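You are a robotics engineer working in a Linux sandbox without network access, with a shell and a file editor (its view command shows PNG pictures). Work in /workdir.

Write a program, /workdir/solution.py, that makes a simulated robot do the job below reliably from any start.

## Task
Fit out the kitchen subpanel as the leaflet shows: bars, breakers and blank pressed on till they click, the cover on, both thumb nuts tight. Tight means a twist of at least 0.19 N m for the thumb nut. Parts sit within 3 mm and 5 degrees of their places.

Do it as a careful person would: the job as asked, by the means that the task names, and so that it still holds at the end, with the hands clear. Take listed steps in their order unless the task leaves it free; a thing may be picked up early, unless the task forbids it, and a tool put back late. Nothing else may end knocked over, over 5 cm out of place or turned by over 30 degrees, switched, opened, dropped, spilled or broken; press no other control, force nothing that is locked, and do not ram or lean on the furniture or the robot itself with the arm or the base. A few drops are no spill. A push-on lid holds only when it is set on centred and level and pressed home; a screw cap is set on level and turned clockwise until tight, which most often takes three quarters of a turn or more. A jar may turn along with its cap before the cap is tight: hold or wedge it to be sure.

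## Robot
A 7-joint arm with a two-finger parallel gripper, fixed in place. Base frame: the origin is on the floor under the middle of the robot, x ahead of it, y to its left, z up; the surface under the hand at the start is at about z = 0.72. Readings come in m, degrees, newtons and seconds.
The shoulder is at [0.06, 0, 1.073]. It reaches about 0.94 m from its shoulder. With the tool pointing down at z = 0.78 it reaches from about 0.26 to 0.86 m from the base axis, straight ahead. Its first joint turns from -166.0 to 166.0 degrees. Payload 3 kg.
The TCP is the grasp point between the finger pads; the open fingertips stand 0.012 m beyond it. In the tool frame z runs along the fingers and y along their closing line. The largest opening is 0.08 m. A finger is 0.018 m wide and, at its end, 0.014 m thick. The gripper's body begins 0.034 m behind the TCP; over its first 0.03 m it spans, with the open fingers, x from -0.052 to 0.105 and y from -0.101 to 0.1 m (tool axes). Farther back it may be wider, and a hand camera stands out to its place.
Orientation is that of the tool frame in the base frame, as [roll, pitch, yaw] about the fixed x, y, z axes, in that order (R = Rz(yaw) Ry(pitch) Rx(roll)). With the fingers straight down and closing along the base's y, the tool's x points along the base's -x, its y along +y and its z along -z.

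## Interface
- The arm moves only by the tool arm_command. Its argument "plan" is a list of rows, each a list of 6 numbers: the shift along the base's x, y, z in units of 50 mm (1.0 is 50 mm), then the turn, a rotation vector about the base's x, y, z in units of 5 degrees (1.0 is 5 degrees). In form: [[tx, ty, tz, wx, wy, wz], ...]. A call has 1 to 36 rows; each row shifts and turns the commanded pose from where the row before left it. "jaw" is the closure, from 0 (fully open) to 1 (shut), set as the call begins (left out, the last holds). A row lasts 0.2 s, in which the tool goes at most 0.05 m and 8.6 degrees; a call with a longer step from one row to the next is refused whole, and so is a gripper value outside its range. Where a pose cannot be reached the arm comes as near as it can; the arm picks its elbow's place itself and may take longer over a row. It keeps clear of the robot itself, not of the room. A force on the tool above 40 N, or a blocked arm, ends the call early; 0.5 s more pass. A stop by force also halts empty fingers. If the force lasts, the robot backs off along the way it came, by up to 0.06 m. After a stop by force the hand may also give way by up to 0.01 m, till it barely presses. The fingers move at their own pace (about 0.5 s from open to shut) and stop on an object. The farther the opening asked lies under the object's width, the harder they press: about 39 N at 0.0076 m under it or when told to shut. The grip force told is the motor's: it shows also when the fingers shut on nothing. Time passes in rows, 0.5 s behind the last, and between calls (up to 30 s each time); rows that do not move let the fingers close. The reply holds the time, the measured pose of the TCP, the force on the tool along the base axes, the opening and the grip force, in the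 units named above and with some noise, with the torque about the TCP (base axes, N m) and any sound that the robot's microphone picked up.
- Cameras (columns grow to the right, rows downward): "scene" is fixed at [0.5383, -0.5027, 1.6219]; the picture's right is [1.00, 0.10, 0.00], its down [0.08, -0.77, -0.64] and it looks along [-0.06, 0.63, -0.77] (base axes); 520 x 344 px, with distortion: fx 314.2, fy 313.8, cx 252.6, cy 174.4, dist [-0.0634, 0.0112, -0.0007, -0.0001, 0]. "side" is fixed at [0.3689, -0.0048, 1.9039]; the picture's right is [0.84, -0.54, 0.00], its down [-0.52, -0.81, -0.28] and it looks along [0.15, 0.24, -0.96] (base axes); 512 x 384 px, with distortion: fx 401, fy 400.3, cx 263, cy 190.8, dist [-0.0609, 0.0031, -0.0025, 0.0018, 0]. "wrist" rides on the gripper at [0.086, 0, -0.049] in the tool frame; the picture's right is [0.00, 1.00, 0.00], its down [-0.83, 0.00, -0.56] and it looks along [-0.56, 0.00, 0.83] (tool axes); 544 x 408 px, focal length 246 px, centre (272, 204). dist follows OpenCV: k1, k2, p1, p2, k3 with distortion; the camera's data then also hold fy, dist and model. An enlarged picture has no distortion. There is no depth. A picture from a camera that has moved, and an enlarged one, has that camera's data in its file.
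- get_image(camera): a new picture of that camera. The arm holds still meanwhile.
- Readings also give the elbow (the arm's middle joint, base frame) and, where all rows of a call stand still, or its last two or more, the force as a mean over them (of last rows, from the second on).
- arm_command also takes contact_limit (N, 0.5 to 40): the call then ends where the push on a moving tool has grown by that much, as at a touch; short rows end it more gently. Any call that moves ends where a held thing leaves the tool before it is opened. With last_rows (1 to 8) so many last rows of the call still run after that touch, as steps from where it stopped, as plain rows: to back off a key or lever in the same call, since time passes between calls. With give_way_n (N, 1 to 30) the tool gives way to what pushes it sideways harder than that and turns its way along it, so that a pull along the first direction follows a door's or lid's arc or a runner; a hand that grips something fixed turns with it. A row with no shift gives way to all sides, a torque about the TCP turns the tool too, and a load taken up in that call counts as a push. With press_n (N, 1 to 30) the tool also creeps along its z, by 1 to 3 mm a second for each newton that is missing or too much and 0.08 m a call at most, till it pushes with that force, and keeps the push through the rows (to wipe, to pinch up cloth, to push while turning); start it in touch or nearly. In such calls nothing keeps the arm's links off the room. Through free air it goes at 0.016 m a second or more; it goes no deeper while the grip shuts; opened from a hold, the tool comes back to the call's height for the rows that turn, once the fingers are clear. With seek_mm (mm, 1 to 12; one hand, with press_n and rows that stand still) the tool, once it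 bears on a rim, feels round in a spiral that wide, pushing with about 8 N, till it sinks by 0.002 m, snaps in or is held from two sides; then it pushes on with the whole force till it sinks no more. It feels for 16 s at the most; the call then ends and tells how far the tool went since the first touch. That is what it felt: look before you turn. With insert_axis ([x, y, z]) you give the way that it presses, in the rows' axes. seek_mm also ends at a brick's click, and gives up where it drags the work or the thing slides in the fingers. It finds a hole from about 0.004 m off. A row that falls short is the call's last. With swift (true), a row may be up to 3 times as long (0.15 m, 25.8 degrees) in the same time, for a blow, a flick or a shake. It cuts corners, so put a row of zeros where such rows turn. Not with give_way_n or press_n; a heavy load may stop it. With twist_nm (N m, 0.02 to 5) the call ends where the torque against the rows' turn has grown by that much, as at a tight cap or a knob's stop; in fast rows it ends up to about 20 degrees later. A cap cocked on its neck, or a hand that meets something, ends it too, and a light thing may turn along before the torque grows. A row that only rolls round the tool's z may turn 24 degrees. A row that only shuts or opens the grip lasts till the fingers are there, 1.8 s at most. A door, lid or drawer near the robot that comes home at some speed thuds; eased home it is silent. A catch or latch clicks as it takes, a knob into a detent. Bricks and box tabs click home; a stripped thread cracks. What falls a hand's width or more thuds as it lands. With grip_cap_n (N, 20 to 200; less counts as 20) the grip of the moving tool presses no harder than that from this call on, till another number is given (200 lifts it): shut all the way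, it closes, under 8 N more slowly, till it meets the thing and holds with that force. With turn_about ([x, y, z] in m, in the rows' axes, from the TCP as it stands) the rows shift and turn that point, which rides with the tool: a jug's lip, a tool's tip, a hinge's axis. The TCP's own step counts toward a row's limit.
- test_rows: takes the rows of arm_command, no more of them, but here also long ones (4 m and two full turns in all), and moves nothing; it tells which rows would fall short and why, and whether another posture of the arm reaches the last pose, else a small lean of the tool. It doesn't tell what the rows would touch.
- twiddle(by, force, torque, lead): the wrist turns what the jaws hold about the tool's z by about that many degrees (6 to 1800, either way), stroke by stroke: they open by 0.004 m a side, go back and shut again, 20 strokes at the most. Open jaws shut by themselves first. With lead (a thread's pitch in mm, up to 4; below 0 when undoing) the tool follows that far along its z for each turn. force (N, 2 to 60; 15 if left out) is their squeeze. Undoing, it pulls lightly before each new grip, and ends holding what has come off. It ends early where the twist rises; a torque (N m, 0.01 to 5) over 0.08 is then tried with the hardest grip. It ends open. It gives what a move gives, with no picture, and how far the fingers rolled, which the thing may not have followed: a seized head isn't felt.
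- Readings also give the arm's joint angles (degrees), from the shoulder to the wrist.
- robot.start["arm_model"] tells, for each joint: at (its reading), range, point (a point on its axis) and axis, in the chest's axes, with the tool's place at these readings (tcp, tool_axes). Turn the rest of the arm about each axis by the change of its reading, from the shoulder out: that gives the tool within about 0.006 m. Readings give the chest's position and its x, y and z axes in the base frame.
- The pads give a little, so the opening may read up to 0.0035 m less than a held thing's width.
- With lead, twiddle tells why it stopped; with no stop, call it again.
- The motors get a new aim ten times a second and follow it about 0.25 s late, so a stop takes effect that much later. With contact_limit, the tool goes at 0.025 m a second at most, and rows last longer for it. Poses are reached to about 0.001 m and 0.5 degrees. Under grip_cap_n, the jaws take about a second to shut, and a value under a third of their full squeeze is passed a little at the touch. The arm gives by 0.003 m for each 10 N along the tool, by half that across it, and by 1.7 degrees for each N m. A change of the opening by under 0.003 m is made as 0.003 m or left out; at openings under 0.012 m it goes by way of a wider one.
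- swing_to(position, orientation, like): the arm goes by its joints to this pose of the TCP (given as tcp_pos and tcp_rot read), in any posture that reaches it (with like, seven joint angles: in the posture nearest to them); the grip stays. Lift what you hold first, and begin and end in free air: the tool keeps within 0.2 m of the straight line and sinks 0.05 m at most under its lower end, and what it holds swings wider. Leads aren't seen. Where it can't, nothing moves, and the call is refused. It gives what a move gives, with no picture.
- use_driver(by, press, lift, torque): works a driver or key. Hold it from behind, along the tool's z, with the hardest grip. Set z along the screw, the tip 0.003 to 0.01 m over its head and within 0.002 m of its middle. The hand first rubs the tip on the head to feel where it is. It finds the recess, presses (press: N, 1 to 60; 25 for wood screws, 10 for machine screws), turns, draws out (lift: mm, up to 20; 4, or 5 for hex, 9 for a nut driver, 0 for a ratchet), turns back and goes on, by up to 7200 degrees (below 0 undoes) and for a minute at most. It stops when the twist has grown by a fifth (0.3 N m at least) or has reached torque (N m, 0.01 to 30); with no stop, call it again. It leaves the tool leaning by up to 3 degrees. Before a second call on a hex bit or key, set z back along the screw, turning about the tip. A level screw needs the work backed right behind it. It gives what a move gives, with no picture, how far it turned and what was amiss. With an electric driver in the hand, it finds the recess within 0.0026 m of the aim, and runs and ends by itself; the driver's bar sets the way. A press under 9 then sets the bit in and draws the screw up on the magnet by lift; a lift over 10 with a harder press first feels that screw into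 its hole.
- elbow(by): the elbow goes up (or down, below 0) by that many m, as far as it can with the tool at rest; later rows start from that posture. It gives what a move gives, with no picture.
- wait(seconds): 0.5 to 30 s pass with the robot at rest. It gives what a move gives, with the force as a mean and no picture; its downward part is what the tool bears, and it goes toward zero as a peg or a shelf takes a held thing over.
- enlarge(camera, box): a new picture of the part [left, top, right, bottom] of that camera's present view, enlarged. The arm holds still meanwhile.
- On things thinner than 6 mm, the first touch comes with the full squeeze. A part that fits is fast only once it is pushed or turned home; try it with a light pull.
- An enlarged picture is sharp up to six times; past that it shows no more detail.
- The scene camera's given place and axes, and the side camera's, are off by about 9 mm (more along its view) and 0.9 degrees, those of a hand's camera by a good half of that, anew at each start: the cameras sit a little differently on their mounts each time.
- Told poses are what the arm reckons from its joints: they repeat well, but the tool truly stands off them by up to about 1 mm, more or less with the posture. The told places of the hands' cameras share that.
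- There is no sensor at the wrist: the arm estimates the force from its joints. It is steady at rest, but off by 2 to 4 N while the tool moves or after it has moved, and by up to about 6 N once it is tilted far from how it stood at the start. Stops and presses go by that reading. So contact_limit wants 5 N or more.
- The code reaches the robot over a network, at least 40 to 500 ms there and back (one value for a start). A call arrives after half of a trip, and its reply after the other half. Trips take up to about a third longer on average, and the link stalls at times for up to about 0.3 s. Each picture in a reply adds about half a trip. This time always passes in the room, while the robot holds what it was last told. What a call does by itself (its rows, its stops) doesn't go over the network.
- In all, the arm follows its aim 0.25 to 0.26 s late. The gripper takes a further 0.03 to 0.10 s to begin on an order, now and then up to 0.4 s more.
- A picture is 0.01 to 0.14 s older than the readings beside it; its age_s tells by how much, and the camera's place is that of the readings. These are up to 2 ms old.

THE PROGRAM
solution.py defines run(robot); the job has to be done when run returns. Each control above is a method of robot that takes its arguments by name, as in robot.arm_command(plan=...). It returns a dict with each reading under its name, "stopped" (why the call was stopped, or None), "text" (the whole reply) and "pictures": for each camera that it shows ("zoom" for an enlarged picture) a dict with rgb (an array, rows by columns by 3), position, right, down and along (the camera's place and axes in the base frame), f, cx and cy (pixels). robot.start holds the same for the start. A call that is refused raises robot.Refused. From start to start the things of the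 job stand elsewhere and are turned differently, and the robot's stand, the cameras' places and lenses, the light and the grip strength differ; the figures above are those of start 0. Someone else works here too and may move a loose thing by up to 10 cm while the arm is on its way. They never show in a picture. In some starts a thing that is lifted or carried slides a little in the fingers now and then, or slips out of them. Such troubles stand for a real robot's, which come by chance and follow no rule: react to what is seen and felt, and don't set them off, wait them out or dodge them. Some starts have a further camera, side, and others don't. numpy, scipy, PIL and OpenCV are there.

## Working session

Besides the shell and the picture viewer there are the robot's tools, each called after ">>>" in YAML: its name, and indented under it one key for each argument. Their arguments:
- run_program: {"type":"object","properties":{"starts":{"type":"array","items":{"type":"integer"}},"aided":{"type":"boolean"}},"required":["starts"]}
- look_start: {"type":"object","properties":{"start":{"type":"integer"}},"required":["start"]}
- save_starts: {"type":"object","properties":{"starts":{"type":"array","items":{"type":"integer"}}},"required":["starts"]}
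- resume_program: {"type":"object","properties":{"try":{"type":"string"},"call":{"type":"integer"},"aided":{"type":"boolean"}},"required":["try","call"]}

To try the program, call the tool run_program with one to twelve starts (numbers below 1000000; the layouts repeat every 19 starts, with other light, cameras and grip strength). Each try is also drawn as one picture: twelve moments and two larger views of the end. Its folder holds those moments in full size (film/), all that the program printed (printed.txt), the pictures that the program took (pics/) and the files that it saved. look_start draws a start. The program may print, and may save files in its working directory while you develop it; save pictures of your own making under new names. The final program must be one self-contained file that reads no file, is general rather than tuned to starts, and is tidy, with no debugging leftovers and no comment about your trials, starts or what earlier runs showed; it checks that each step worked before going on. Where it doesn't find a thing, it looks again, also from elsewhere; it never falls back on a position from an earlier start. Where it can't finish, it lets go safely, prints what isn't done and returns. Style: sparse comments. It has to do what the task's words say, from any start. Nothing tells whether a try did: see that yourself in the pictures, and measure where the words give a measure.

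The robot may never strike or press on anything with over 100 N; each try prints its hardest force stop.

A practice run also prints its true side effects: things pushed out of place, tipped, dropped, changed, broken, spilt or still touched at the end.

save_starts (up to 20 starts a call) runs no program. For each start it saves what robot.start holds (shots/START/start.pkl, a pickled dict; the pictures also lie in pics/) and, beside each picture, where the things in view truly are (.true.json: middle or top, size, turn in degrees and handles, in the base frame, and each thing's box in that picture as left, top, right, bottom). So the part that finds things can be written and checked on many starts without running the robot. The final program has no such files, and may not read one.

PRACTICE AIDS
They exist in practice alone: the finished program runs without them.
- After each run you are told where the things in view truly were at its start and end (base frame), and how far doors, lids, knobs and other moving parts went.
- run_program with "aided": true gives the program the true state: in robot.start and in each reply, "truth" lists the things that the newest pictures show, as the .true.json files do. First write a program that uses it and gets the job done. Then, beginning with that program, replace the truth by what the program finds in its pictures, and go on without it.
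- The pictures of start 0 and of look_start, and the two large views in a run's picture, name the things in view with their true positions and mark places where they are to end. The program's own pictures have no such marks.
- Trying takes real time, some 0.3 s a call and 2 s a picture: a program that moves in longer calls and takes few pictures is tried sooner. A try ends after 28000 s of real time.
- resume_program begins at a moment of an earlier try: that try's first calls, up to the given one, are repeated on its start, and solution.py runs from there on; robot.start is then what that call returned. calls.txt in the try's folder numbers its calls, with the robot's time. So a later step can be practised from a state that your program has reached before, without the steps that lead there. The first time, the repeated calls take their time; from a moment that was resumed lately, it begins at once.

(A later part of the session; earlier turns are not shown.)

```bash
cd /workdir && cat src/d_stray.py src/e_arm.py
```

```text
# ---------------------------------------------------------------- finding parts that have fallen anyhow

CUBE = np.array(list(itertools.product((0, -1, 1), repeat=3)))


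def accounted(view, points, others, tone):
    """Where the view would show the tone anyway, because the first known surface on the ray has it."""
    eye = view.pose[:3, 3]
    rays, ranges = unit(points - eye), np.full((2, len(points)), np.inf)
    for shape, T in others:
        near = np.flatnonzero(np.linalg.norm(np.cross(rays, apply(T, shape.centre) - eye), axis=1) < shape.radius + 2 * MM)
        for solid in shape.solids if len(near) else ():
            alike = int(solid.may_show(tone))
            found = solid.range_along(apply(inv(T), eye), rays[near] @ T[:3, :3], 1.5 * MM * alike)
            ranges[alike, near] = np.minimum(ranges[alike, near], found)
    return ranges[1] < ranges[0]


def tone_places(views, kind, others, ground):
    """Points in space at which the views agree on the kind's tone and no known thing accounts for it, best first."""
    heights, rays = ground + np.arange(0.002, 0.13, 0.002), []
    for view in views:
        eye = view.pose[:3, 3]
        places = np.reshape([place for _, _, place in sorted(anchors(view, kind, [], ground), key=lambda a: -a[0])], (-1, 3))
        for place in places[~accounted(view, places, others, kind.tone)][:10]:
            rays.append(eye + np.outer((heights - eye[2]) / (place[2] - eye[2]), place - eye))
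    if not rays:
        return []
    points = np.vstack(rays)
    total, count = np.zeros((2, len(points)))
    for view in views:
        index = np.flatnonzero(view.inside(view.project(points), 3))
        index = index[~view.blocked(points[index], others)]
        index = index[~accounted(view, points[index], others, kind.tone)]
        total[index] += look_up(view, points[index, None] + CUBE * kind.blur / 2, kind.tone)[0].mean(1)
        count[index] += 1
    scores, places = (total / (count + 1)).reshape(len(rays), -1), []
    for i in np.argsort(-scores.max(1)):
        if scores[i].max() > 0.2:
            place = np.average(rays[i], 0, scores[i] ** 8)
            if all(np.linalg.norm(place - p) > max(0.025, kind.shape.radius / 2) for p in places):
                places.append(place)
    return places


def changes(view, earlier, level):
    """Per pixel, how much (0 to 1) a view differs from an earlier one from the same place."""
    pixels = np.mgrid[:view.size[0], :view.size[1]].T
    uv = earlier.project(view.on_plane(pixels.reshape(-1, 2), level)).reshape(pixels.shape)
    now, before = view.smooth.astype(np.float32), sample(earlier.smooth, uv)
    change = np.linalg.norm(now - before * np.median(now / before), axis=2) / 2048
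    return ramp(cv2.GaussianBlur(change.clip(0, 4), (0, 0), 1.0), 0.5, 2.5) * earlier.inside(uv, 2)


def new_bar(pairs, panel, others):
    """Where a bar has come to lie in the panel, and along what heading, by pairs of views from before and after."""
    grid = np.mgrid[20:45:6, -105:106:3, -150:151:3].transpose(1, 2, 3, 0)[..., ::-1] * MM
    points = apply(panel, grid.reshape(-1, 3))
    total, count = np.zeros((2, len(points)))
    for earlier, view in pairs:
        uv = view.project(points)
        shown = view.inside(uv, 2) & ~view.blocked(points, others)
        total += shown * sample(changes(view, earlier, panel[2, 3] + FLOOR * MM), uv.reshape(-1, grid.shape[2], 2)).ravel()
        count += shown
    for shape, T in others[1:]:
        total *= shape.depth(apply(inv(T), points)) > 16 * MM
    layers, found = (total / (count + 1)).reshape(grid.shape[:3]) ** 2, []
    y, x = np.mgrid[-60:61:3, -60:61:3]
    for yaw in np.radians(np.arange(0, 180, 3)):
        along, across = x * np.cos(yaw) + y * np.sin(yaw), y * np.cos(yaw) - x * np.sin(yaw)
        kernel = ramp(abs(along), 62, 44) * np.exp(-(across / 8) ** 2)
        scores = np.array([cv2.filter2D(layer, -1, kernel / kernel.sum(), borderType=cv2.BORDER_CONSTANT) for layer in layers])
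        found.append((scores.max(), panel @ shift(*grid.reshape(-1, 3)[scores.argmax()]) @ spin(EZ, np.degrees(yaw))))
    return max(found, key=lambda f: f[0])


def tones_fit(views, kind, T, others, offsets=np.zeros((1, 3))):
    """Like likeness, on any background: the kind's tone should end where the part's patch of it does."""
    patch = kind.shape.toned(kind.tone)
    corners, spill = apply(T, patch.solids[1].corners if kind is COVER else patch.corners), []
    for view in views:
        ray = unit(corners.mean(0) - view.pose[:3, 3])
        across = unit(np.cross(ray, view.pose[:3, 0]))
        out = circle(0, 0, 0, 1, 16) @ np.array([across, np.cross(ray, across), ray])
        outer = corners[(corners @ out.T).argmax(0)]
        ring = np.vstack([outer, (outer + np.roll(outer, 1, 0)) / 2]) + np.vstack([out, out]) * 2 * MM
        value, inside = look_up(view, ring + offsets[:, None], kind.tone)
        spill.append((value * inside).mean(1))
    return likeness(views, kind, T, others, offsets) - 0.6 * np.mean(spill, 0)


def attitudes(kind):
    step = 8 if kind is COVER else 22.5
    for tilt in np.arange(0, 25 if kind is COVER else 181, step):
        rolls = np.linspace(0, 360, 4 * max(1, round(90 * np.sin(np.radians(tilt)) / step)), endpoint=False)
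        rolls = rolls[rolls < (180 if kind in BARS + (BLANK,) else 360)] if 0 < tilt < 180 and kind is not NUT else [0]
        for roll, yaw in itertools.product(rolls, np.arange(0, 360, step)):
            yield spin(EZ, yaw) @ spin(EY, tilt) @ spin(EZ, roll)


def lookalikes(kind, T):
    """Other poses in which the patch of the kind's tone would look much the same."""
    if kind in BARS:
        return [T @ shift(x=d * MM) for d in (-22, -11, 11, 22)]
    if kind is COVER:
        return [T @ shift(y=0.176) @ spin(EZ, 180)]
    patch = kind.shape.toned(kind.tone)
    middle = shift(*patch.solids[0].corners.mean(0) if kind is NUT else patch.centre)
    turns = [spin(EZ, yaw) @ spin(EX, a) for yaw in range(0, min(kind.period, 360), 90 if kind is DOUBLE else 180) for a in (0, 180)]
    return [T @ middle @ turn @ inv(middle) for turn in turns[1:]]


class Stray:
    """Works out the pose of a part that may lie in any attitude, on anything, from close views."""

    def __init__(self, views, kind, others, ground):
        self.views, self.kind, self.others, self.ground = views, kind, others, ground
        self.points = np.vstack([apply(T, shape.cloud) for shape, T in others])

    def sunk(self, T):
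        """How deep the part would be in the bench or in something else."""
        kind = self.kind
        return max(0.0, self.ground - kind.lowest(T), -kind.bulk.distance(apply(inv(T), self.points), 0.0))

    def fall(self, T, head_start=5 * MM):
        """How far the part would have to come down to rest on something. The stabs may bear it or let it by."""
        points, middle = apply(T, self.kind.shape.cloud) + head_start * EZ, apply(T, self.kind.shape.centre)
        falls = [(points[:, 2] - self.ground).min()]
        for shape, U in self.others + [(STAB_ROW, self.others[0][1])]:
            falls.append(falls[-1])
            if np.linalg.norm((apply(U, shape.centre) - middle)[:2]) < shape.radius + self.kind.shape.radius:
                ranges = np.array([solid.range_along(apply(inv(U), points), -U[2:3, :3], 0.0) for solid in shape.solids])
                falls[-1] = ranges[ranges > 0].min(initial=falls[-1])
        return min(np.array(falls[-2:]) - head_start, key=abs)

    def nudged(self, T, angle):
        middle, angle = shift(*apply(T, hub(self.kind))), angle * (0.3 if self.kind is COVER else 1)
        return [middle @ spin(axis, a) @ inv(middle) @ T for axis in (EX, EY, EZ) for a in (angle, -angle)]

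    def climb(self, T):
        """Turns and shifts the part by ever smaller steps while the tones fit better."""
        for size in (12, 12, 8, 8, 5, 3):
            turned, offsets = [T] + self.nudged(T, size), CUBE * size * MM / 2
            scores = np.array([tones_fit(self.views, self.kind, U, self.others, offsets) for U in turned])
            scores -= [10 * abs(self.fall(U, 0.012) + offsets[:, 2]).clip(0, 0.015) for U in turned]
            i, k = np.unravel_index(scores.argmax(), scores.shape)
            T = shift(*offsets[k]) @ turned[i]
        return T

    def rate(self, T, loose=slack(6, 6, 10, 10)):
        """Fits the edges; gives how well the part then fits, and its pose."""
        views, kind = self.views, self.kind
        T, agreement = fit_part(views, kind, T, loose, (6, 4, 2.5, 1.5, 1, 0.6), self.others)
        score = 0.4 * tones_fit(views, kind, T, self.others)[0] + 0.6 * agreement
        score -= 25 * (max(0.0, self.sunk(T) - 2.5 * MM) + np.clip(abs(self.fall(T)) - 2 * MM, 0, 6 * MM))
        if kind in BARS:
            score += 0.3 * holes_show(views, kind, T, self.others)
        return score + (0.1 * (toggle_shows(views, kind, T) - 1) if kind in BREAKERS else 0), T

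    def best(self, place):
        kind, trials, chosen, offsets = self.kind, [], [], CUBE * 6 * MM
        for R in attitudes(kind):
            T = shift(*place) @ R @ shift(*-hub(kind))
            fall = self.fall(T, 0.02)
            T = raised(T, -fall * (abs(fall) < 0.016))
            if self.sunk(T) < 0.018:
                scores = tones_fit(self.views, kind, T, self.others, offsets) - 10 * abs(offsets[:, 2]) - 0.1 * (abs(fall) > 0.016)
                T = shift(*offsets[scores.argmax()]) @ T
                level = max(R[2, :3] @ rest[2, :3] for rest in kind.rests + kind.odd_rests) > 0.98
                trials.append((scores.max() + 0.1 * level - 10 * self.sunk(T), T))
        twins = [spin(EZ, yaw) for yaw in range(0, 360, 180 if kind in BARS else kind.period)]
        for score, T in sorted(trials, key=lambda trial: -trial[0])[:200]:
            if score > 0.2 and len(chosen) < 10 and all(apart(T @ twin, U)[1] > 35 for U in chosen for twin in twins):
                chosen.append(T)
        found = sorted((self.rate(self.climb(T)) for T in chosen), key=lambda f: -f[0])
        found += [self.rate(U) for _, T in found[:3] for U in lookalikes(kind, T)]
        return self.refined(found)

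    def bar_along(self, line):
        """The best pose of a bar that lies about along the x axis of line."""
        kind, found = self.kind, []
        for rest, aside in itertools.product(kind.rests + kind.odd_rests + [spin(EX, 180)], (-6, -2, 2, 6)):
            T = line @ shift(0, aside * MM, 8 * MM) @ frame(rest[:3, :3], np.zeros(3)) @ shift(*-kind.shape.centre)
            found.append(self.rate(raised(T, -self.fall(T, 0.02))))
        found.sort(key=lambda f: -f[0])
        return self.refined(found + [self.rate(T @ shift(x=d * MM)) for _, T in found[:3] for d in (-11, -5, 5, 11)])

    def refined(self, found):
        kind = self.kind
        for angle in (20, 12, 20, 8):
            score, T = max(found, key=lambda f: f[0], default=(0, None))
            if 0.1 < score < 0.8:
                guesses = self.nudged(T, angle) + [T @ spin(EZ, 180)] + [shift(*d * angle * MM / 3) @ T for d in CUBE[[1, 2, 3, 6, 9, 18]]]
                found += [self.rate(U) for U in guesses]
        return max(found, key=lambda f: f[0], default=(0, None))


def nearest_rest(kind, T, ground):
    """The pose nearest to T in which a part lies on the bench in one of its usual ways."""
    ways = [(U, rest) for U in (T, T @ spin(EZ, 180))[:1 + (kind in BARS)] for rest in kind.rests]
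    T, rest = max(ways, key=lambda way: way[0][2, :3] @ way[1][2, :3])
    turn = T[:3, :3] @ rest[:3, :3].T
    yaw = heading([turn[0, 0] + turn[1, 1], turn[1, 0] - turn[0, 1]])
    return shift(*apply(T, kind.shape.centre)[:2], ground) @ spin(EZ, yaw) @ centred(kind, rest)


# ---------------------------------------------------------------- the arm

OPEN, SHUT = 0.08, 0.0


class Trouble(Exception):
    """A step that did not work out."""


class NoWay(Trouble):
    """A move that was not begun."""


class Linkage:
    """The arm's joints. Postures are sought with the elbow on top."""

    def __init__(self, reading):
        model = reading['arm_model']
        chest = frame(np.array(reading['chest axes']).T, reading['chest position'])
        self.at, self.points = np.array(model['at']), apply(chest, model['point'])
        self.axes = unit(np.array(model['axis']) @ chest[:3, :3].T)
        self.tool = chest @ frame(Rotation.from_matrix(np.array(model['tool_axes']).T).as_matrix(), model['tcp'])
        self.shoulder = self.points[0]
        self.limits = np.array(model['range']) + [1.5, -1.5]
        self.easy = self.limits + np.array([[7], [7], [110], [2], [60], [2.5], [4]]) * [1, -1]
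        self.easy[3, 0] = 36

    def forward(self, q):
        """Tool poses, joint places and joint axes for rows of joint angles."""
        q = np.atleast_2d(q)
        T, points, axes = np.tile(np.eye(4), (len(q), 1, 1)), [], []
        for point, axis, angle in zip(self.points, self.axes, np.radians(q - self.at).T):
            points.append(T[:, :3, :3] @ point + T[:, :3, 3])
            axes.append(T[:, :3, :3] @ axis)
            K = np.cross(np.eye(3), axis)
            step = np.tile(np.eye(4), (len(q), 1, 1))
            step[:, :3, :3] += np.sin(angle)[:, None, None] * K + (1 - np.cos(angle))[:, None, None] * (K @ K)
            step[:, :3, 3] = point - step[:, :3, :3] @ point
            T = T @ step
        return T @ self.tool, np.stack(points, 1), np.stack(axes, 1)

    def solve(self, poses, start=None):
        """Joint angles for tool poses, and which they reach: well within the joints' ranges, or else from start on."""
        poses = np.reshape(poses, (-1, 4, 4))
        q = np.tile([0.0, 20, 0, 110, 0, 55, 0] if start is None else start, (len(poses), 1))
        limits = self.easy if start is None else self.limits
        if start is None:
            q[:, 0] = heading((poses[:, :3, 3] - 0.2 * poses[:, :3, 2] - self.shoulder).T)
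            q[:, 6] = wrap(q[:, 0] - heading(poses[:, :3, 1].T) + 135) - 45
        for _ in range(25):
            tool, points, axes = self.forward(q)
            turn = Rotation.from_matrix(poses[:, :3, :3] @ tool[:, :3, :3].transpose(0, 2, 1)).as_rotvec()
            error = np.c_[poses[:, :3, 3] - tool[:, :3, 3], 0.3 * turn]
            J = np.concatenate([np.cross(axes, tool[:, None, :3, 3] - points), 0.3 * axes], 2)
            J[:, 2] *= 0.5
            step = J @ np.linalg.solve(J.transpose(0, 2, 1) @ J + 2e-4 * np.eye(6), error[..., None])
            step[:, 2] *= 0.5
            q = (q + np.degrees(step[..., 0]).clip(-12, 12)).clip(*limits.T)
        return q, np.linalg.norm(error, axis=1) < 0.5 * MM

    def strain(self, postures):
        """How far (degrees) postures come within 20 degrees of the ends of the joints' ranges."""
        return (20 - np.minimum(postures - self.limits[:, 0], self.limits[:, 1] - postures)).clip(0).sum(-1)

    def bearing(self, point):
        return heading(point - self.shoulder)


class Arm:
    """The robot's controls, in terms of tool poses."""

    def __init__(self, robot):
        self.robot, self.linkage, self.mount = robot, Linkage(robot.start), np.eye(4)
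        self.snaps = self.pops = 0
        self.note(robot.start)
        self.aim = self.tool
        picture = robot.start['pictures']['wrist']
        self.camera = inv(self.tool) @ View(picture, self.tool, self.gap, self.mount).told
        self.frame_size = np.array(picture['rgb'].shape[1::-1])
        self.focal = picture['f']

    def note(self, reply):
        self.reply = reply
        self.tool = frame(Rotation.from_euler('xyz', reply['tcp_rot'], degrees=True).as_matrix(), reply['tcp_pos'])
        self.q, self.gap = np.array(reply['joint angles']), reply['finger_gap']
        self.force = np.array(reply.get('mean force', reply['wrist_force']))
        heard = ''.join(line for line in reply['text'].splitlines() if line.startswith('heard'))
        self.snaps, self.pops = self.snaps + heard.count('snap'), self.pops + heard.count('pop')
        if reply['stopped']:
            self.aim = self.tool
        return reply['stopped']

    def command(self, rows, **options):
        try:
            return self.note(self.robot.arm_command(plan=rows, **options))
        except self.robot.Refused as refusal:
            self.aim = self.tool
            raise Trouble(f'a move was refused ({refusal})')

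    def follow(self, poses, stride=0.035, roll=7.0, rest=0, gap=None, **options):
        """Sets the jaws to gap and goes through the poses in straight lines. Gives the reason if it is stopped."""
        rows = []
        if gap is not None:
            rows, options['jaw'] = [[0.0] * 6] * 3, float(np.clip(1 - gap / OPEN, 0, 1))
        for T in poses:
            move = T[:3, 3] - self.aim[:3, 3]
            swing = Rotation.from_matrix(T[:3, :3] @ self.aim[:3, :3].T).as_rotvec(degrees=True)
            only_rolls = np.linalg.norm(move) < 1e-6 and np.linalg.norm(np.cross(swing, T[:3, 2])) < 1e-3
            count = int(max(np.linalg.norm(move) / stride, np.linalg.norm(swing) / (roll if only_rolls else 7))) + 1
            rows += [np.r_[move / 0.05 / count, swing / 5 / count].tolist()] * count
            self.aim = T
        rows += [[0.0] * 6] * rest
        for i in range(0, len(rows), 36):
            if self.command(rows[i:i + 36], **options):
                break
        return self.reply['stopped']

    def feel(self, goal, limit, near):
        """Goes to goal unless it touches. The force is an estimate, so a touch that is not near goal is tried again."""
        for extra in (0, 5):
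            if not self.follow([goal], contact_limit=limit + extra) or apart(self.tool, goal)[0] < near:
                break
        return self.reply['stopped']

    def swing(self, goal, posture):
        """Goes to a pose with all joints turning evenly, in stages."""
        stages = int((abs(posture - self.q) / [45, 45, 45, 60, 90, 90, 170]).max()) + 1
        path = np.linspace(self.q, posture, stages + 1)[1:]
        for q, T in zip(path, list(self.linkage.forward(path)[0][:-1]) + [goal]):
            angles = Rotation.from_matrix(T[:3, :3]).as_euler('xyz', degrees=True)
            try:
                reply = self.robot.swing_to(position=T[:3, 3].tolist(), orientation=angles.tolist(), like=q.tolist())
                self.aim = T
                self.note(reply)
            except self.robot.Refused:
                self.follow(self.linkage.forward(np.linspace(self.q, q, 12)[1:])[0])
            if self.reply['stopped']:
                break
        return self.reply['stopped']

    def press(self, force, **options):
        """Pushes straight down. The arm gives under the push, so its aim then lies below it."""
        if not self.command([[0.0] * 6] * 6, press_n=force, insert_axis=[0, 0, -1], **options):
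            self.aim = raised(self.tool, -max(0.0, self.force[2]) * 0.3 * MM)

    def jaws(self, gap):
        self.follow([], gap=gap)

    def gaze(self, target, distance, yaw, tilt=0.0, roll=0.0):
        """The tool pose from which the camera looks at target."""
        T = spin(EZ, yaw) @ spin(EY, tilt) @ spin(EX, roll) @ DOWN
        return shift(*(target - apply(T @ self.camera, [0, 0, distance]))) @ T

    def view(self, around=None):
        """A picture; enlarged to just hold the points around, if these are given."""
        zoom = 1.0
        if around is not None:
            local = apply(inv(self.tool @ self.camera @ self.mount), around)
            uv = (self.focal * local[:, :2] / local[:, 2:].clip(0.01) + self.frame_size / 2).clip(0, self.frame_size)
            zoom = min(4.0, (self.frame_size / (np.ptp(uv, axis=0) + 1)).min())
        if zoom < 1.2:
            picture = self.robot.get_image(camera='wrist')['pictures']['wrist']
        else:
            half = self.frame_size / zoom / 2
            middle = ((uv.min(0) + uv.max(0)) / 2).clip(half, self.frame_size - half)
            corners = np.r_[middle - half, middle + half].round().astype(int).tolist()
            picture = self.robot.enlarge(camera='wrist', box=corners)['pictures']['zoom']
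        view = View(picture, self.tool, self.gap, self.mount)
        view.tool = self.tool = view.told @ inv(self.camera)
        return view
```

```bash
cd /workdir && cat src/f_world.py src/g_look.py
```

```text
# ---------------------------------------------------------------- what stands on the bench

CLEAR = 22 * MM


class Thing:
    """A part is astray while it is not known to lie on the bench in one of its usual ways."""

    def __init__(self, kind, pose, astray=False):
        self.kind, self.pose, self.astray = kind, pose, astray
        self.fitted = self.confirmed = False

    @property
    def centre(self):
        return apply(self.pose, self.kind.shape.centre)

    @property
    def rest(self):
        return int(np.argmax([R[2, :3] @ self.pose[2, :3] for R in self.kind.rests]))


class Obstacles:
    """Tells how much room the hand, a held part and the arm have."""

    def __init__(self, bodies, panel):
        self.points = np.vstack([apply(T, shape.cloud) for shape, T in bodies])
        self.tree, self.to_bench = cKDTree(self.points), inv(panel)

    def room(self, shape, T, most):
        near = self.points[self.tree.query_ball_point(apply(T, shape.centre), shape.radius + most)]
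        return shape.distance(apply(inv(T), near), most)

    def overhead(self, shape, T):
        """Height over the bench, or distance from the wall if that is less."""
        corners = apply(self.to_bench @ T, shape.corners)
        return min(corners[:, 2].min(), BENCH[1, 1] - corners[:, 1].max())

    def hand_room(self, tool, gap, most):
        """The fingers may come close to the bench."""
        rooms = [self.room(shape, T, most) for shape, T in fingers(tool, gap) + [(PALM, tool)]]
        low = min(self.overhead(shape, T) for shape, T in fingers(tool, gap))
        return min(rooms + [self.overhead(PALM, tool), most if low > MM else low - MM])

    def arm_room(self, joints):
        """For the joint places of one posture."""
        balls = np.vstack([np.linspace(joints[3], joints[4], 7), (joints[4] + joints[6]) / 2])
        local = apply(self.to_bench, balls)
        nearest = self.tree.query(balls, distance_upper_bound=0.2)[0]
        return np.min([nearest, local[:, 2], BENCH[1, 1] - local[:, 1]]) - 0.075


class Mover:
    """Knows where things are and takes the arm between them."""

    def __init__(self, robot):
        self.arm = Arm(robot)
        self.linkage = self.arm.linkage
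        self.panel, self.things = None, []
        self.held, self.in_hand, self.width = None, None, 0.0
        self.wood, self.missed_at, self.phantoms, self.bad_spots, self.dropped = None, [], [], [], set()
        self.let_downs = collections.Counter()

    @property
    def ground(self):
        return self.panel[2, 3]

    def bodies(self, *without):
        rest = [t for t in self.things if t is not self.held and t not in without]
        return [(PANEL.bulk, self.panel)] + [(t.kind.bulk, t.pose) for t in rest]

    def obstacles(self, *without):
        return Obstacles(self.bodies(*without) + [(STAND, UPRIGHT), (PRONGS, self.panel)], self.panel)

    def leeway(self, obstacles, tool, joints, most):
        """How much room the hand, what it holds and the arm have, up to most."""
        rooms = [obstacles.hand_room(tool, self.arm.gap, most), obstacles.arm_room(joints)]
        if self.held:
            shape, T = self.held.kind.bulk, tool @ self.in_hand
            rooms += [obstacles.room(shape, T, most), obstacles.overhead(shape, T)]
        return min(rooms)

    def is_free(self, obstacles, first, last, margin):
        """Whether the joints can turn evenly from one posture to another."""
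        path = np.linspace(first, last, int(abs(last - first).max() / 3) + 2)
        tools, joints, _ = self.linkage.forward(path)
        return all(self.leeway(obstacles, T, j, margin) >= margin for T, j in zip(tools, joints))

    def ladder(self, obstacles, T, start=None):
        """The poses above T that the hand can rise to in a straight line, as (pose, posture, room)."""
        out, best = unit((T[:3, 3] - self.linkage.shoulder) * [1, 1, 0]), []
        lifts = np.arange(0, max(self.ground + 0.3 - T[2, 3], 0.05), 0.025)
        for slope in (0, 0.25, -0.25, 0.5, -0.5):
            poses = [shift(*(lift * (EZ + slope * out))) @ T for lift in lifts]
            postures, reached = self.linkage.solve(poses, start)
            reached[0] |= start is not None
            rungs = []
            for pose, posture, joints, fine in zip(poses, postures, self.linkage.forward(postures)[1], reached):
                room = self.leeway(obstacles, pose, joints, CLEAR)
                if not fine or (rungs and room < min(rungs[0][2] - 2 * MM, CLEAR / 2)):
                    break
                rungs.append((pose, posture, room))
            best = max(best, rungs, key=lambda way: len(way) - 1.5 * (way is rungs and slope != 0))
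            if len(best) >= min(len(lifts), 6):
                break
        return best

    def overhead(self, posture):
        """A posture high over the bench, turned like the given one."""
        tool = self.linkage.forward(posture)[0][0]
        return np.array([self.linkage.bearing(tool[:3, 3]), -12, 0, 126, 0, 66, posture[6]])

    def detours(self, first, last):
        """Lists of postures by which to go over the things between two postures."""
        over = [self.overhead(first), self.overhead(last)]
        yield from ([np.mean(over + [first, last], 0)], [np.mean(over, 0)], over)
        for shoulder, elbow in ((-10, -12), (-4, -20), (-14, 0)):
            lift = np.array([0, shoulder, 0, elbow, 0, 0, 0])
            yield from ([first + lift, np.mean(over, 0)], [np.mean(over, 0), last + lift], [first + lift, *over, last + lift])

    def route(self, goal):
        """Where to rise to, the postures to pass through, and where to come down from."""
        obstacles = self.obstacles()
        ladders = self.ladder(obstacles, self.arm.aim, self.arm.q), self.ladder(obstacles, goal)
        if not all(ladders):
            raise NoWay('the place is out of reach')
        for margin in (CLEAR, CLEAR / 2, CLEAR / 5):
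            ups, downs = ([rung for rung in rungs if rung[2] >= margin] for rungs in ladders)
            if not (ups and downs):
                continue
            heights = self.ground + np.array([0, 0.1, 0.13, 0.16, 0.19, 0.23, 0.28])
            pairs = [[min(rungs, key=lambda rung: abs(rung[0][2, 3] - z)) for rungs in (ups, downs)] for z in heights]
            tried = []
            for up, down in pairs:
                if (id(up), id(down)) not in tried and self.is_free(obstacles, up[1], down[1], margin):
                    return up[0], [down[1]], down[0]
                tried.append((id(up), id(down)))
            for up, down in (pairs[3], pairs[-1]):
                for via in self.detours(up[1], down[1]):
                    path = [up[1]] + via + [down[1]]
                    if all(self.is_free(obstacles, a, b, margin) for a, b in zip(path, path[1:])):
                        return up[0], path[1:], down[0]
        raise NoWay('there is no free way')

    def travel(self, goal):
        """Up, across and down to goal, no higher than is needed."""
        arm = self.arm
        start, postures, end = self.route(goal)
        stopped = apart(start, arm.aim)[0] > MM and arm.follow([start])
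        for posture, T in zip(postures, list(self.linkage.forward(postures)[0][:-1]) + [end]):
            stopped = stopped or arm.swing(T, posture)
        stopped = stopped or (apart(end, goal)[0] > 0.1 * MM and arm.follow([goal]))
        if stopped or apart(arm.tool, goal)[0] > 5 * MM:
            raise Trouble(f'the arm did not arrive ({stopped})')


# ---------------------------------------------------------------- looking

WIDE_SURVEY = 0.36, np.arange(-0.5, 0.52, 0.25), (-0.07, 0.18)
CLOSE_SURVEY = 0.25, np.arange(-0.5, 0.52, 0.16), (-0.15, 0.02, 0.18, 0.34)


class Looker(Mover):
    """Finds the panel and the parts."""

    empty_panel = ()

    def view(self, around=None):
        view = self.arm.view(around)
        view.maps = tone_maps(view.rgb, self.wood)
        return view

    def sweep(self, height, tilt):
        """Pictures of all that lies before the robot, taken from well above it."""
        arm, views = self.arm, []
        bearings = [-75, -45, -15, 15, 45, 75, 100]
        for bearing in bearings[::-1] if self.linkage.bearing(arm.tool[:3, 3]) > 12 else bearings:
            T = spin(EZ, bearing) @ spin(EY, tilt) @ DOWN
            eye = self.linkage.shoulder + apply(spin(EZ, bearing), [0.42, 0, height])
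            T[:3, 3] = eye - apply(T, arm.camera[:3, 3])
            arm.swing(T, self.linkage.solve(T)[0][0])
            views.append(arm.view())
        self.wood = bench_colour(np.vstack([v.rgb[::3, ::3].reshape(-1, 3) for v in views]), 60)
        for view in views:
            view.maps = tone_maps(view.rgb, self.wood)
        return views

    def panel_views(self):
        """Close views of the panel from several sides."""
        middle, front = apply(self.panel, [0, 0, 0.03]), heading(self.panel[:3, 1])
        ways = [(-120, 0, 0), (-85, 25, 0), (-45, -8, 12), (0, 32, 0), (0, -12, 0), (45, 5, -15), (85, 25, 0), (125, 0, 0)]
        poses = [self.arm.gaze(middle, 0.25, front + yaw, tilt, roll) for yaw, tilt, roll in ways]
        views = []
        for T, reached in zip(poses, self.linkage.solve(poses)[1]):
            if reached:
                with contextlib.suppress(NoWay):
                    self.travel(T)
                    views.append(self.view(apply(self.panel, PANEL.shape.corners)))
        return views

    def measure_panel(self, views):
        """The row of slots repeats, so the fit is begun at several places along it."""
        guesses = [fit(views, PANEL.shape, self.panel @ shift(x=d * MM), slack(20, 5, 0.5, 5), (10, 6, 4, 3))[0]
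                   for d in (0, -18, 18, -36, 36, -56, 56)]
        guesses.sort(key=lambda T: -likeness(views, PANEL, T, (), ground=T[2, 3])[0])
        told = [v.told for v in views]
        for guess in guesses:
            level = shift(*guess[:2, 3], self.ground) @ spin(EZ, heading(guess[:, 0]))
            T, agreement = calibrate(views, PANEL.shape, level)
            if agreement > 0.68:
                self.panel = T
                return True
            self.arm.mount[:] = np.eye(4)
            for view, U in zip(views, told):
                view.told = U
        return False

    def find_panel(self):
        """Finds the panel and, by it, where the camera truly sits. Gives the views taken."""
        level = 0.72
        for height, tilt in ((0.15, 12), (0.10, 24), (0.20, 2)):
            far = self.sweep(height, tilt)
            for _, self.panel in seek(far, PANEL, [], level, 2):
                if apply(inv(self.panel), self.linkage.shoulder)[1] > 0:
                    self.panel = self.panel @ shift(y=0.04) @ spin(EZ, 180)
                self.things = [Thing(LEAFLET, find_leaflet(far, self.panel))]
                near = self.panel_views()
                if len(near) > 3 and self.measure_panel(near):
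                    self.measure_wood(far)
                    self.empty_panel = near
                    self.things = [Thing(LEAFLET, find_leaflet(far, self.panel))]
                    return far
        self.panel = None
        raise Trouble('the panel is not to be found')

    def measure_wood(self, views):
        spots = [(x, y, 0) for x in np.arange(-0.6, 0.6, 0.02) for y in np.arange(-0.18, 0.2, 0.02) if abs(x) > 0.2]
        pixels = []
        for view in views:
            uv = view.project(apply(self.panel, spots))
            column, row = uv[view.inside(uv, 2)].astype(int).T
            pixels.append(view.rgb[row, column])
        self.wood = bench_colour(np.vstack(pixels), 25)
        for view in views:
            view.maps = tone_maps(view.rgb, self.wood)

    def vantage(self, target, distance, thing=None, unlike=()):
        """A pose from which the camera sees target freely, from above if it can, or else from another side."""
        arm, obstacles, others = self.arm, self.obstacles(), self.bodies(thing)
        ways = list(itertools.product((1, 1.25, 1.6), range(0, 360, 30), (34, 22, 10, -2, -14)))
        poses = [arm.gaze(target, distance * k, yaw, tilt) for k, yaw, tilt in ways]
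        postures, reached = self.linkage.solve(poses)
        costs = np.array([60 * k - 0.7 * tilt for k, _, tilt in ways]) + 0.07 * abs(postures - arm.q).sum(1)
        costs += self.linkage.strain(postures)
        eyes = np.array([apply(T, arm.camera[:3, 3]) for T in poses])
        for view in unlike:
            costs += 60 * (unit(eyes - target) @ unit(view.pose[:3, 3] - target) > 0.9)
        joints = self.linkage.forward(postures)[1]
        marks = target[None] if thing is None else apply(thing.pose, thing.kind.shape.spots[::5])
        best, least = None, np.inf
        for i in np.argsort(costs):
            if reached[i] and costs[i] < least and self.leeway(obstacles, poses[i], joints[i], 0.03) >= 0.03:
                hidden = np.any([shape.hides(apply(inv(T), marks), apply(inv(T), eyes[i])) for shape, T in others], 0)
                if costs[i] + 80 * hidden.mean() < least:
                    best, least = poses[i], costs[i] + 80 * hidden.mean()
        if best is None:
            raise NoWay('there is no place to look from')
        return best

    def survey(self, distance, xs, ys):
        views = []
        for i, x in enumerate(xs):
            for y in ys[::-1] if i % 2 else ys:
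                with contextlib.suppress(NoWay):
                    self.travel(self.vantage(apply(self.panel, [x, y, 0.01]), distance))
                    views.append(self.view())
        return views

    def on_bench(self, place):
        spot = apply(inv(self.panel), place)[:2]
        return (spot > BENCH[0] - 0.01).all() and (spot < BENCH[1] - [-0.01, 0.05]).all()

    def squared(self, kind, T):
        """A nut is taken as square to the panel, so that it can be gripped along the walls."""
        return T @ spin(EZ, heading((inv(T) @ self.panel)[:, 0])) if kind is NUT else T

    def lacking(self):
        return [kind for kind, count in STOCK.items() if sum(t.kind is kind for t in self.things) < count]

    def on_cover(self, place):
        return any((abs(apply(inv(t.pose), place)) < COVER.shape.hi + 0.008)[:2].all() for t in self.things if t.kind is COVER)

    def take_stock(self, views, least):
        """Adds the parts that are still lacking, as far as the views show them on the bare bench."""
        for kind in self.lacking():
            wanted = STOCK[kind] - sum(t.kind is kind for t in self.things)
            false = np.reshape([place for sort, place in self.phantoms if sort is kind], (-1, 3))

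            def allowed(place):
                return (self.on_bench(place) and not self.on_cover(place)
                        and (np.linalg.norm(false - place, axis=1) > 0.6 * kind.shape.radius).all())

            for _, T in seek(views, kind, self.bodies(), self.ground, wanted, allowed):
                near = showing(views, apply(T, kind.shape.centre), self.bodies(), 4) or views
                score, T = polish(near, kind, T, self.bodies(), self.ground)
                if score > least:
                    self.things.append(Thing(kind, self.squared(kind, T), kind in self.dropped))

    def hunt(self, views, tries):
        """Follows up the tones of the lacking parts, wherever and however these may lie."""
        for kind in self.lacking():
            places = [p for p in tone_places(views, kind, self.bodies(), self.ground) if self.on_bench(p)][:tries]
            for place in [self.panel[:3, 3]] * (kind in BARS and kind in self.dropped) + places:
                thing = Thing(kind, shift(*place - hub(kind)), True)
                with contextlib.suppress(NoWay):
                    if kind in self.lacking() and self.examine(thing):
                        self.things.append(thing)

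    def over_panel(self, place):
        return (abs(apply(inv(self.panel), place)) < PANEL.shape.hi)[:2].all()

    def panel_again(self):
        """The views of the empty panel, each with a new one from the same place."""
        pairs = []
        self.arm.jaws(OPEN)
        for earlier in self.empty_panel:
            with contextlib.suppress(NoWay):
                self.travel(earlier.tool)
                pairs.append((earlier, self.view(apply(self.panel, PANEL.shape.corners))))
        return pairs

    def examine(self, thing):
        """Close looks from several sides at a part that may lie anyhow. Tells whether it is there."""
        kind, others, views = thing.kind, self.bodies(thing), []
        place = apply(thing.pose, hub(kind))
        if kind in BARS and self.over_panel(place):
            pairs = self.panel_again()
            strength, line = new_bar(pairs, self.panel, others)
            stray = Stray([view for _, view in pairs], kind, others, self.ground)
            finds = [stray.bar_along(line)] if strength > 0.45 else []
        else:
            around = place + box(1, 1, 0.5).corners / MM * (kind.shape.radius + 0.025)
            for _ in range(3):
                self.travel(self.vantage(place, 0.34 if kind is COVER else 0.19, thing, views))
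                views.append(self.view(around))
            places = [p for p in tone_places(views, kind, others, self.ground)
                      if np.linalg.norm(p - place) < kind.shape.radius + 0.02]
            stray = Stray(views, kind, others, self.ground)
            finds = map(stray.best, places[:2])
        for score, T in finds:
            if score > (0.6 if kind.tone in (DARK, GREY) and views else 0.45):
                U = nearest_rest(kind, T, self.ground)
                usual = (apart(T, U)[1] < 4 and abs(kind.lowest(T) - self.ground) < 3 * MM
                         or stray.rate(U, slack(10, 1, 0.1, 10))[0] > score - 0.03 and apart(T, U)[0] < 4 * MM)
                thing.astray = not usual or (kind is not COVER and self.on_cover(apply(T, kind.shape.centre)))
                if thing.astray:
                    T = self.squared(kind, T) if abs(T[2, 2]) > 0.9 else T @ spin(EZ, heading(T[2]) * (kind is NUT))
                    thing.pose = raised(T, max(0.0, self.ground - kind.lowest(T)))
                else:
                    thing.pose = self.squared(kind, U)
                thing.confirmed = True
                return True
        return False

    def share_shown(self, view, thing):
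        """How much of a thing the view should show."""
        spots = apply(thing.pose, thing.kind.shape.spots)
        return (view.inside(view.project(spots), 5) & ~view.blocked(spots, self.bodies(thing))).mean()

    def recheck(self, view, *known):
        """Forgets the loose things that are not where the view should show them, and looks for them in it."""
        gone = []
        for thing in self.things:
            if (thing.kind in STOCK and not (thing.fitted or thing.astray) and thing is not self.held and thing not in known
                    and self.share_shown(view, thing) > (0.5 if thing.kind is COVER else 0.85)):
                score, T = settle([view], thing.kind, thing.pose, self.bodies(thing), self.ground, (3, 1.5, 1))
                if score < 0.42:
                    gone.append(thing)
                elif score > 0.7 and np.linalg.norm(thing.centre - view.pose[:3, 3]) < 0.3:
                    thing.pose = T
        for thing in gone:
            self.forget(thing)
        if gone:
            self.take_stock([view], 0.6)

    def forget(self, thing):
        self.things.remove(thing)
        self.missed_at.append(thing.centre)

    def search(self, kind):
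        """Looks for a part of this kind, and for any that has just gone missing: nearby, then all over the bench."""
        lost = bool(self.missed_at)
        while self.lacking() and self.missed_at:
            place, views = self.missed_at.pop(), []
            for distance in (0.3, 0.25):
                with contextlib.suppress(NoWay):
                    if self.lacking():
                        self.travel(self.vantage(place * [1, 1, 0] + (self.ground + 0.01) * EZ, distance, unlike=views))
                        views.append(self.view())
                        self.recheck(views[-1])
                        self.take_stock(views, 0.58)
            self.hunt(views, 1)
        self.missed_at = []
        for survey, least, tries in ((WIDE_SURVEY, 0.6, 2), (CLOSE_SURVEY, 0.52, 5)):
            if not self.loose(kind) or (lost and self.lacking()):
                views = self.survey(*survey)
                self.take_stock(views, least)
                self.hunt(views, tries)
        if not all([self.inspect(t) for t in self.things[:] if t.astray and not t.confirmed]):
            self.search(kind)
        if not self.loose(kind):
            self.phantoms = []
            raise Trouble(f'the {kind.name} is not to be found')

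    def loose(self, kind):
        return [t for t in self.things if t.kind is kind and not t.fitted]

    def inspect(self, thing):
        """A close look at a thing. Tells whether it is there; if not, it is forgotten."""
        if self.examine(thing) if thing.astray else self.measure(thing):
            return True
        self.forget(thing)
        self.phantoms.append((thing.kind, thing.centre))
        return False

    def measure(self, thing):
        """Finds just where a part lies on the bench, and checks on its neighbours."""
        kind, close = thing.kind, []
        for least in (0.72, 0.62, 0.56):
            self.travel(self.vantage(thing.centre, 0.3 if kind is COVER else 0.2, thing, close))
            wide = self.view()
            self.recheck(wide, thing)
            others = self.bodies(thing)
            score, T = polish([wide], kind, thing.pose, others, self.ground)
            if score < 0.7:
                for _, U in seek([wide], kind, others, self.ground, 1, lambda p: self.on_bench(p) and np.linalg.norm(p - thing.centre) < 0.3):
                    score, T = max((score, T), polish([wide], kind, U, others, self.ground), key=lambda f: f[0] + 0.05 * (f[1] is T))
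            if score > 0.5 and np.linalg.norm(apply(T, kind.shape.centre) - thing.centre) > 0.03:
                thing.pose, close = T, []
                continue
            around = apply(T, kind.shape.centre) + box(1, 1, 0.4).corners / MM * (kind.shape.radius + 0.012)
            close.append(wide if kind is COVER else self.view(around))
            score, T = polish(close, kind, T, others, self.ground)
            if score > 0.55:
                thing.pose = self.squared(kind, T)
            if score > least:
                thing.confirmed = True
                return True
        return False
```

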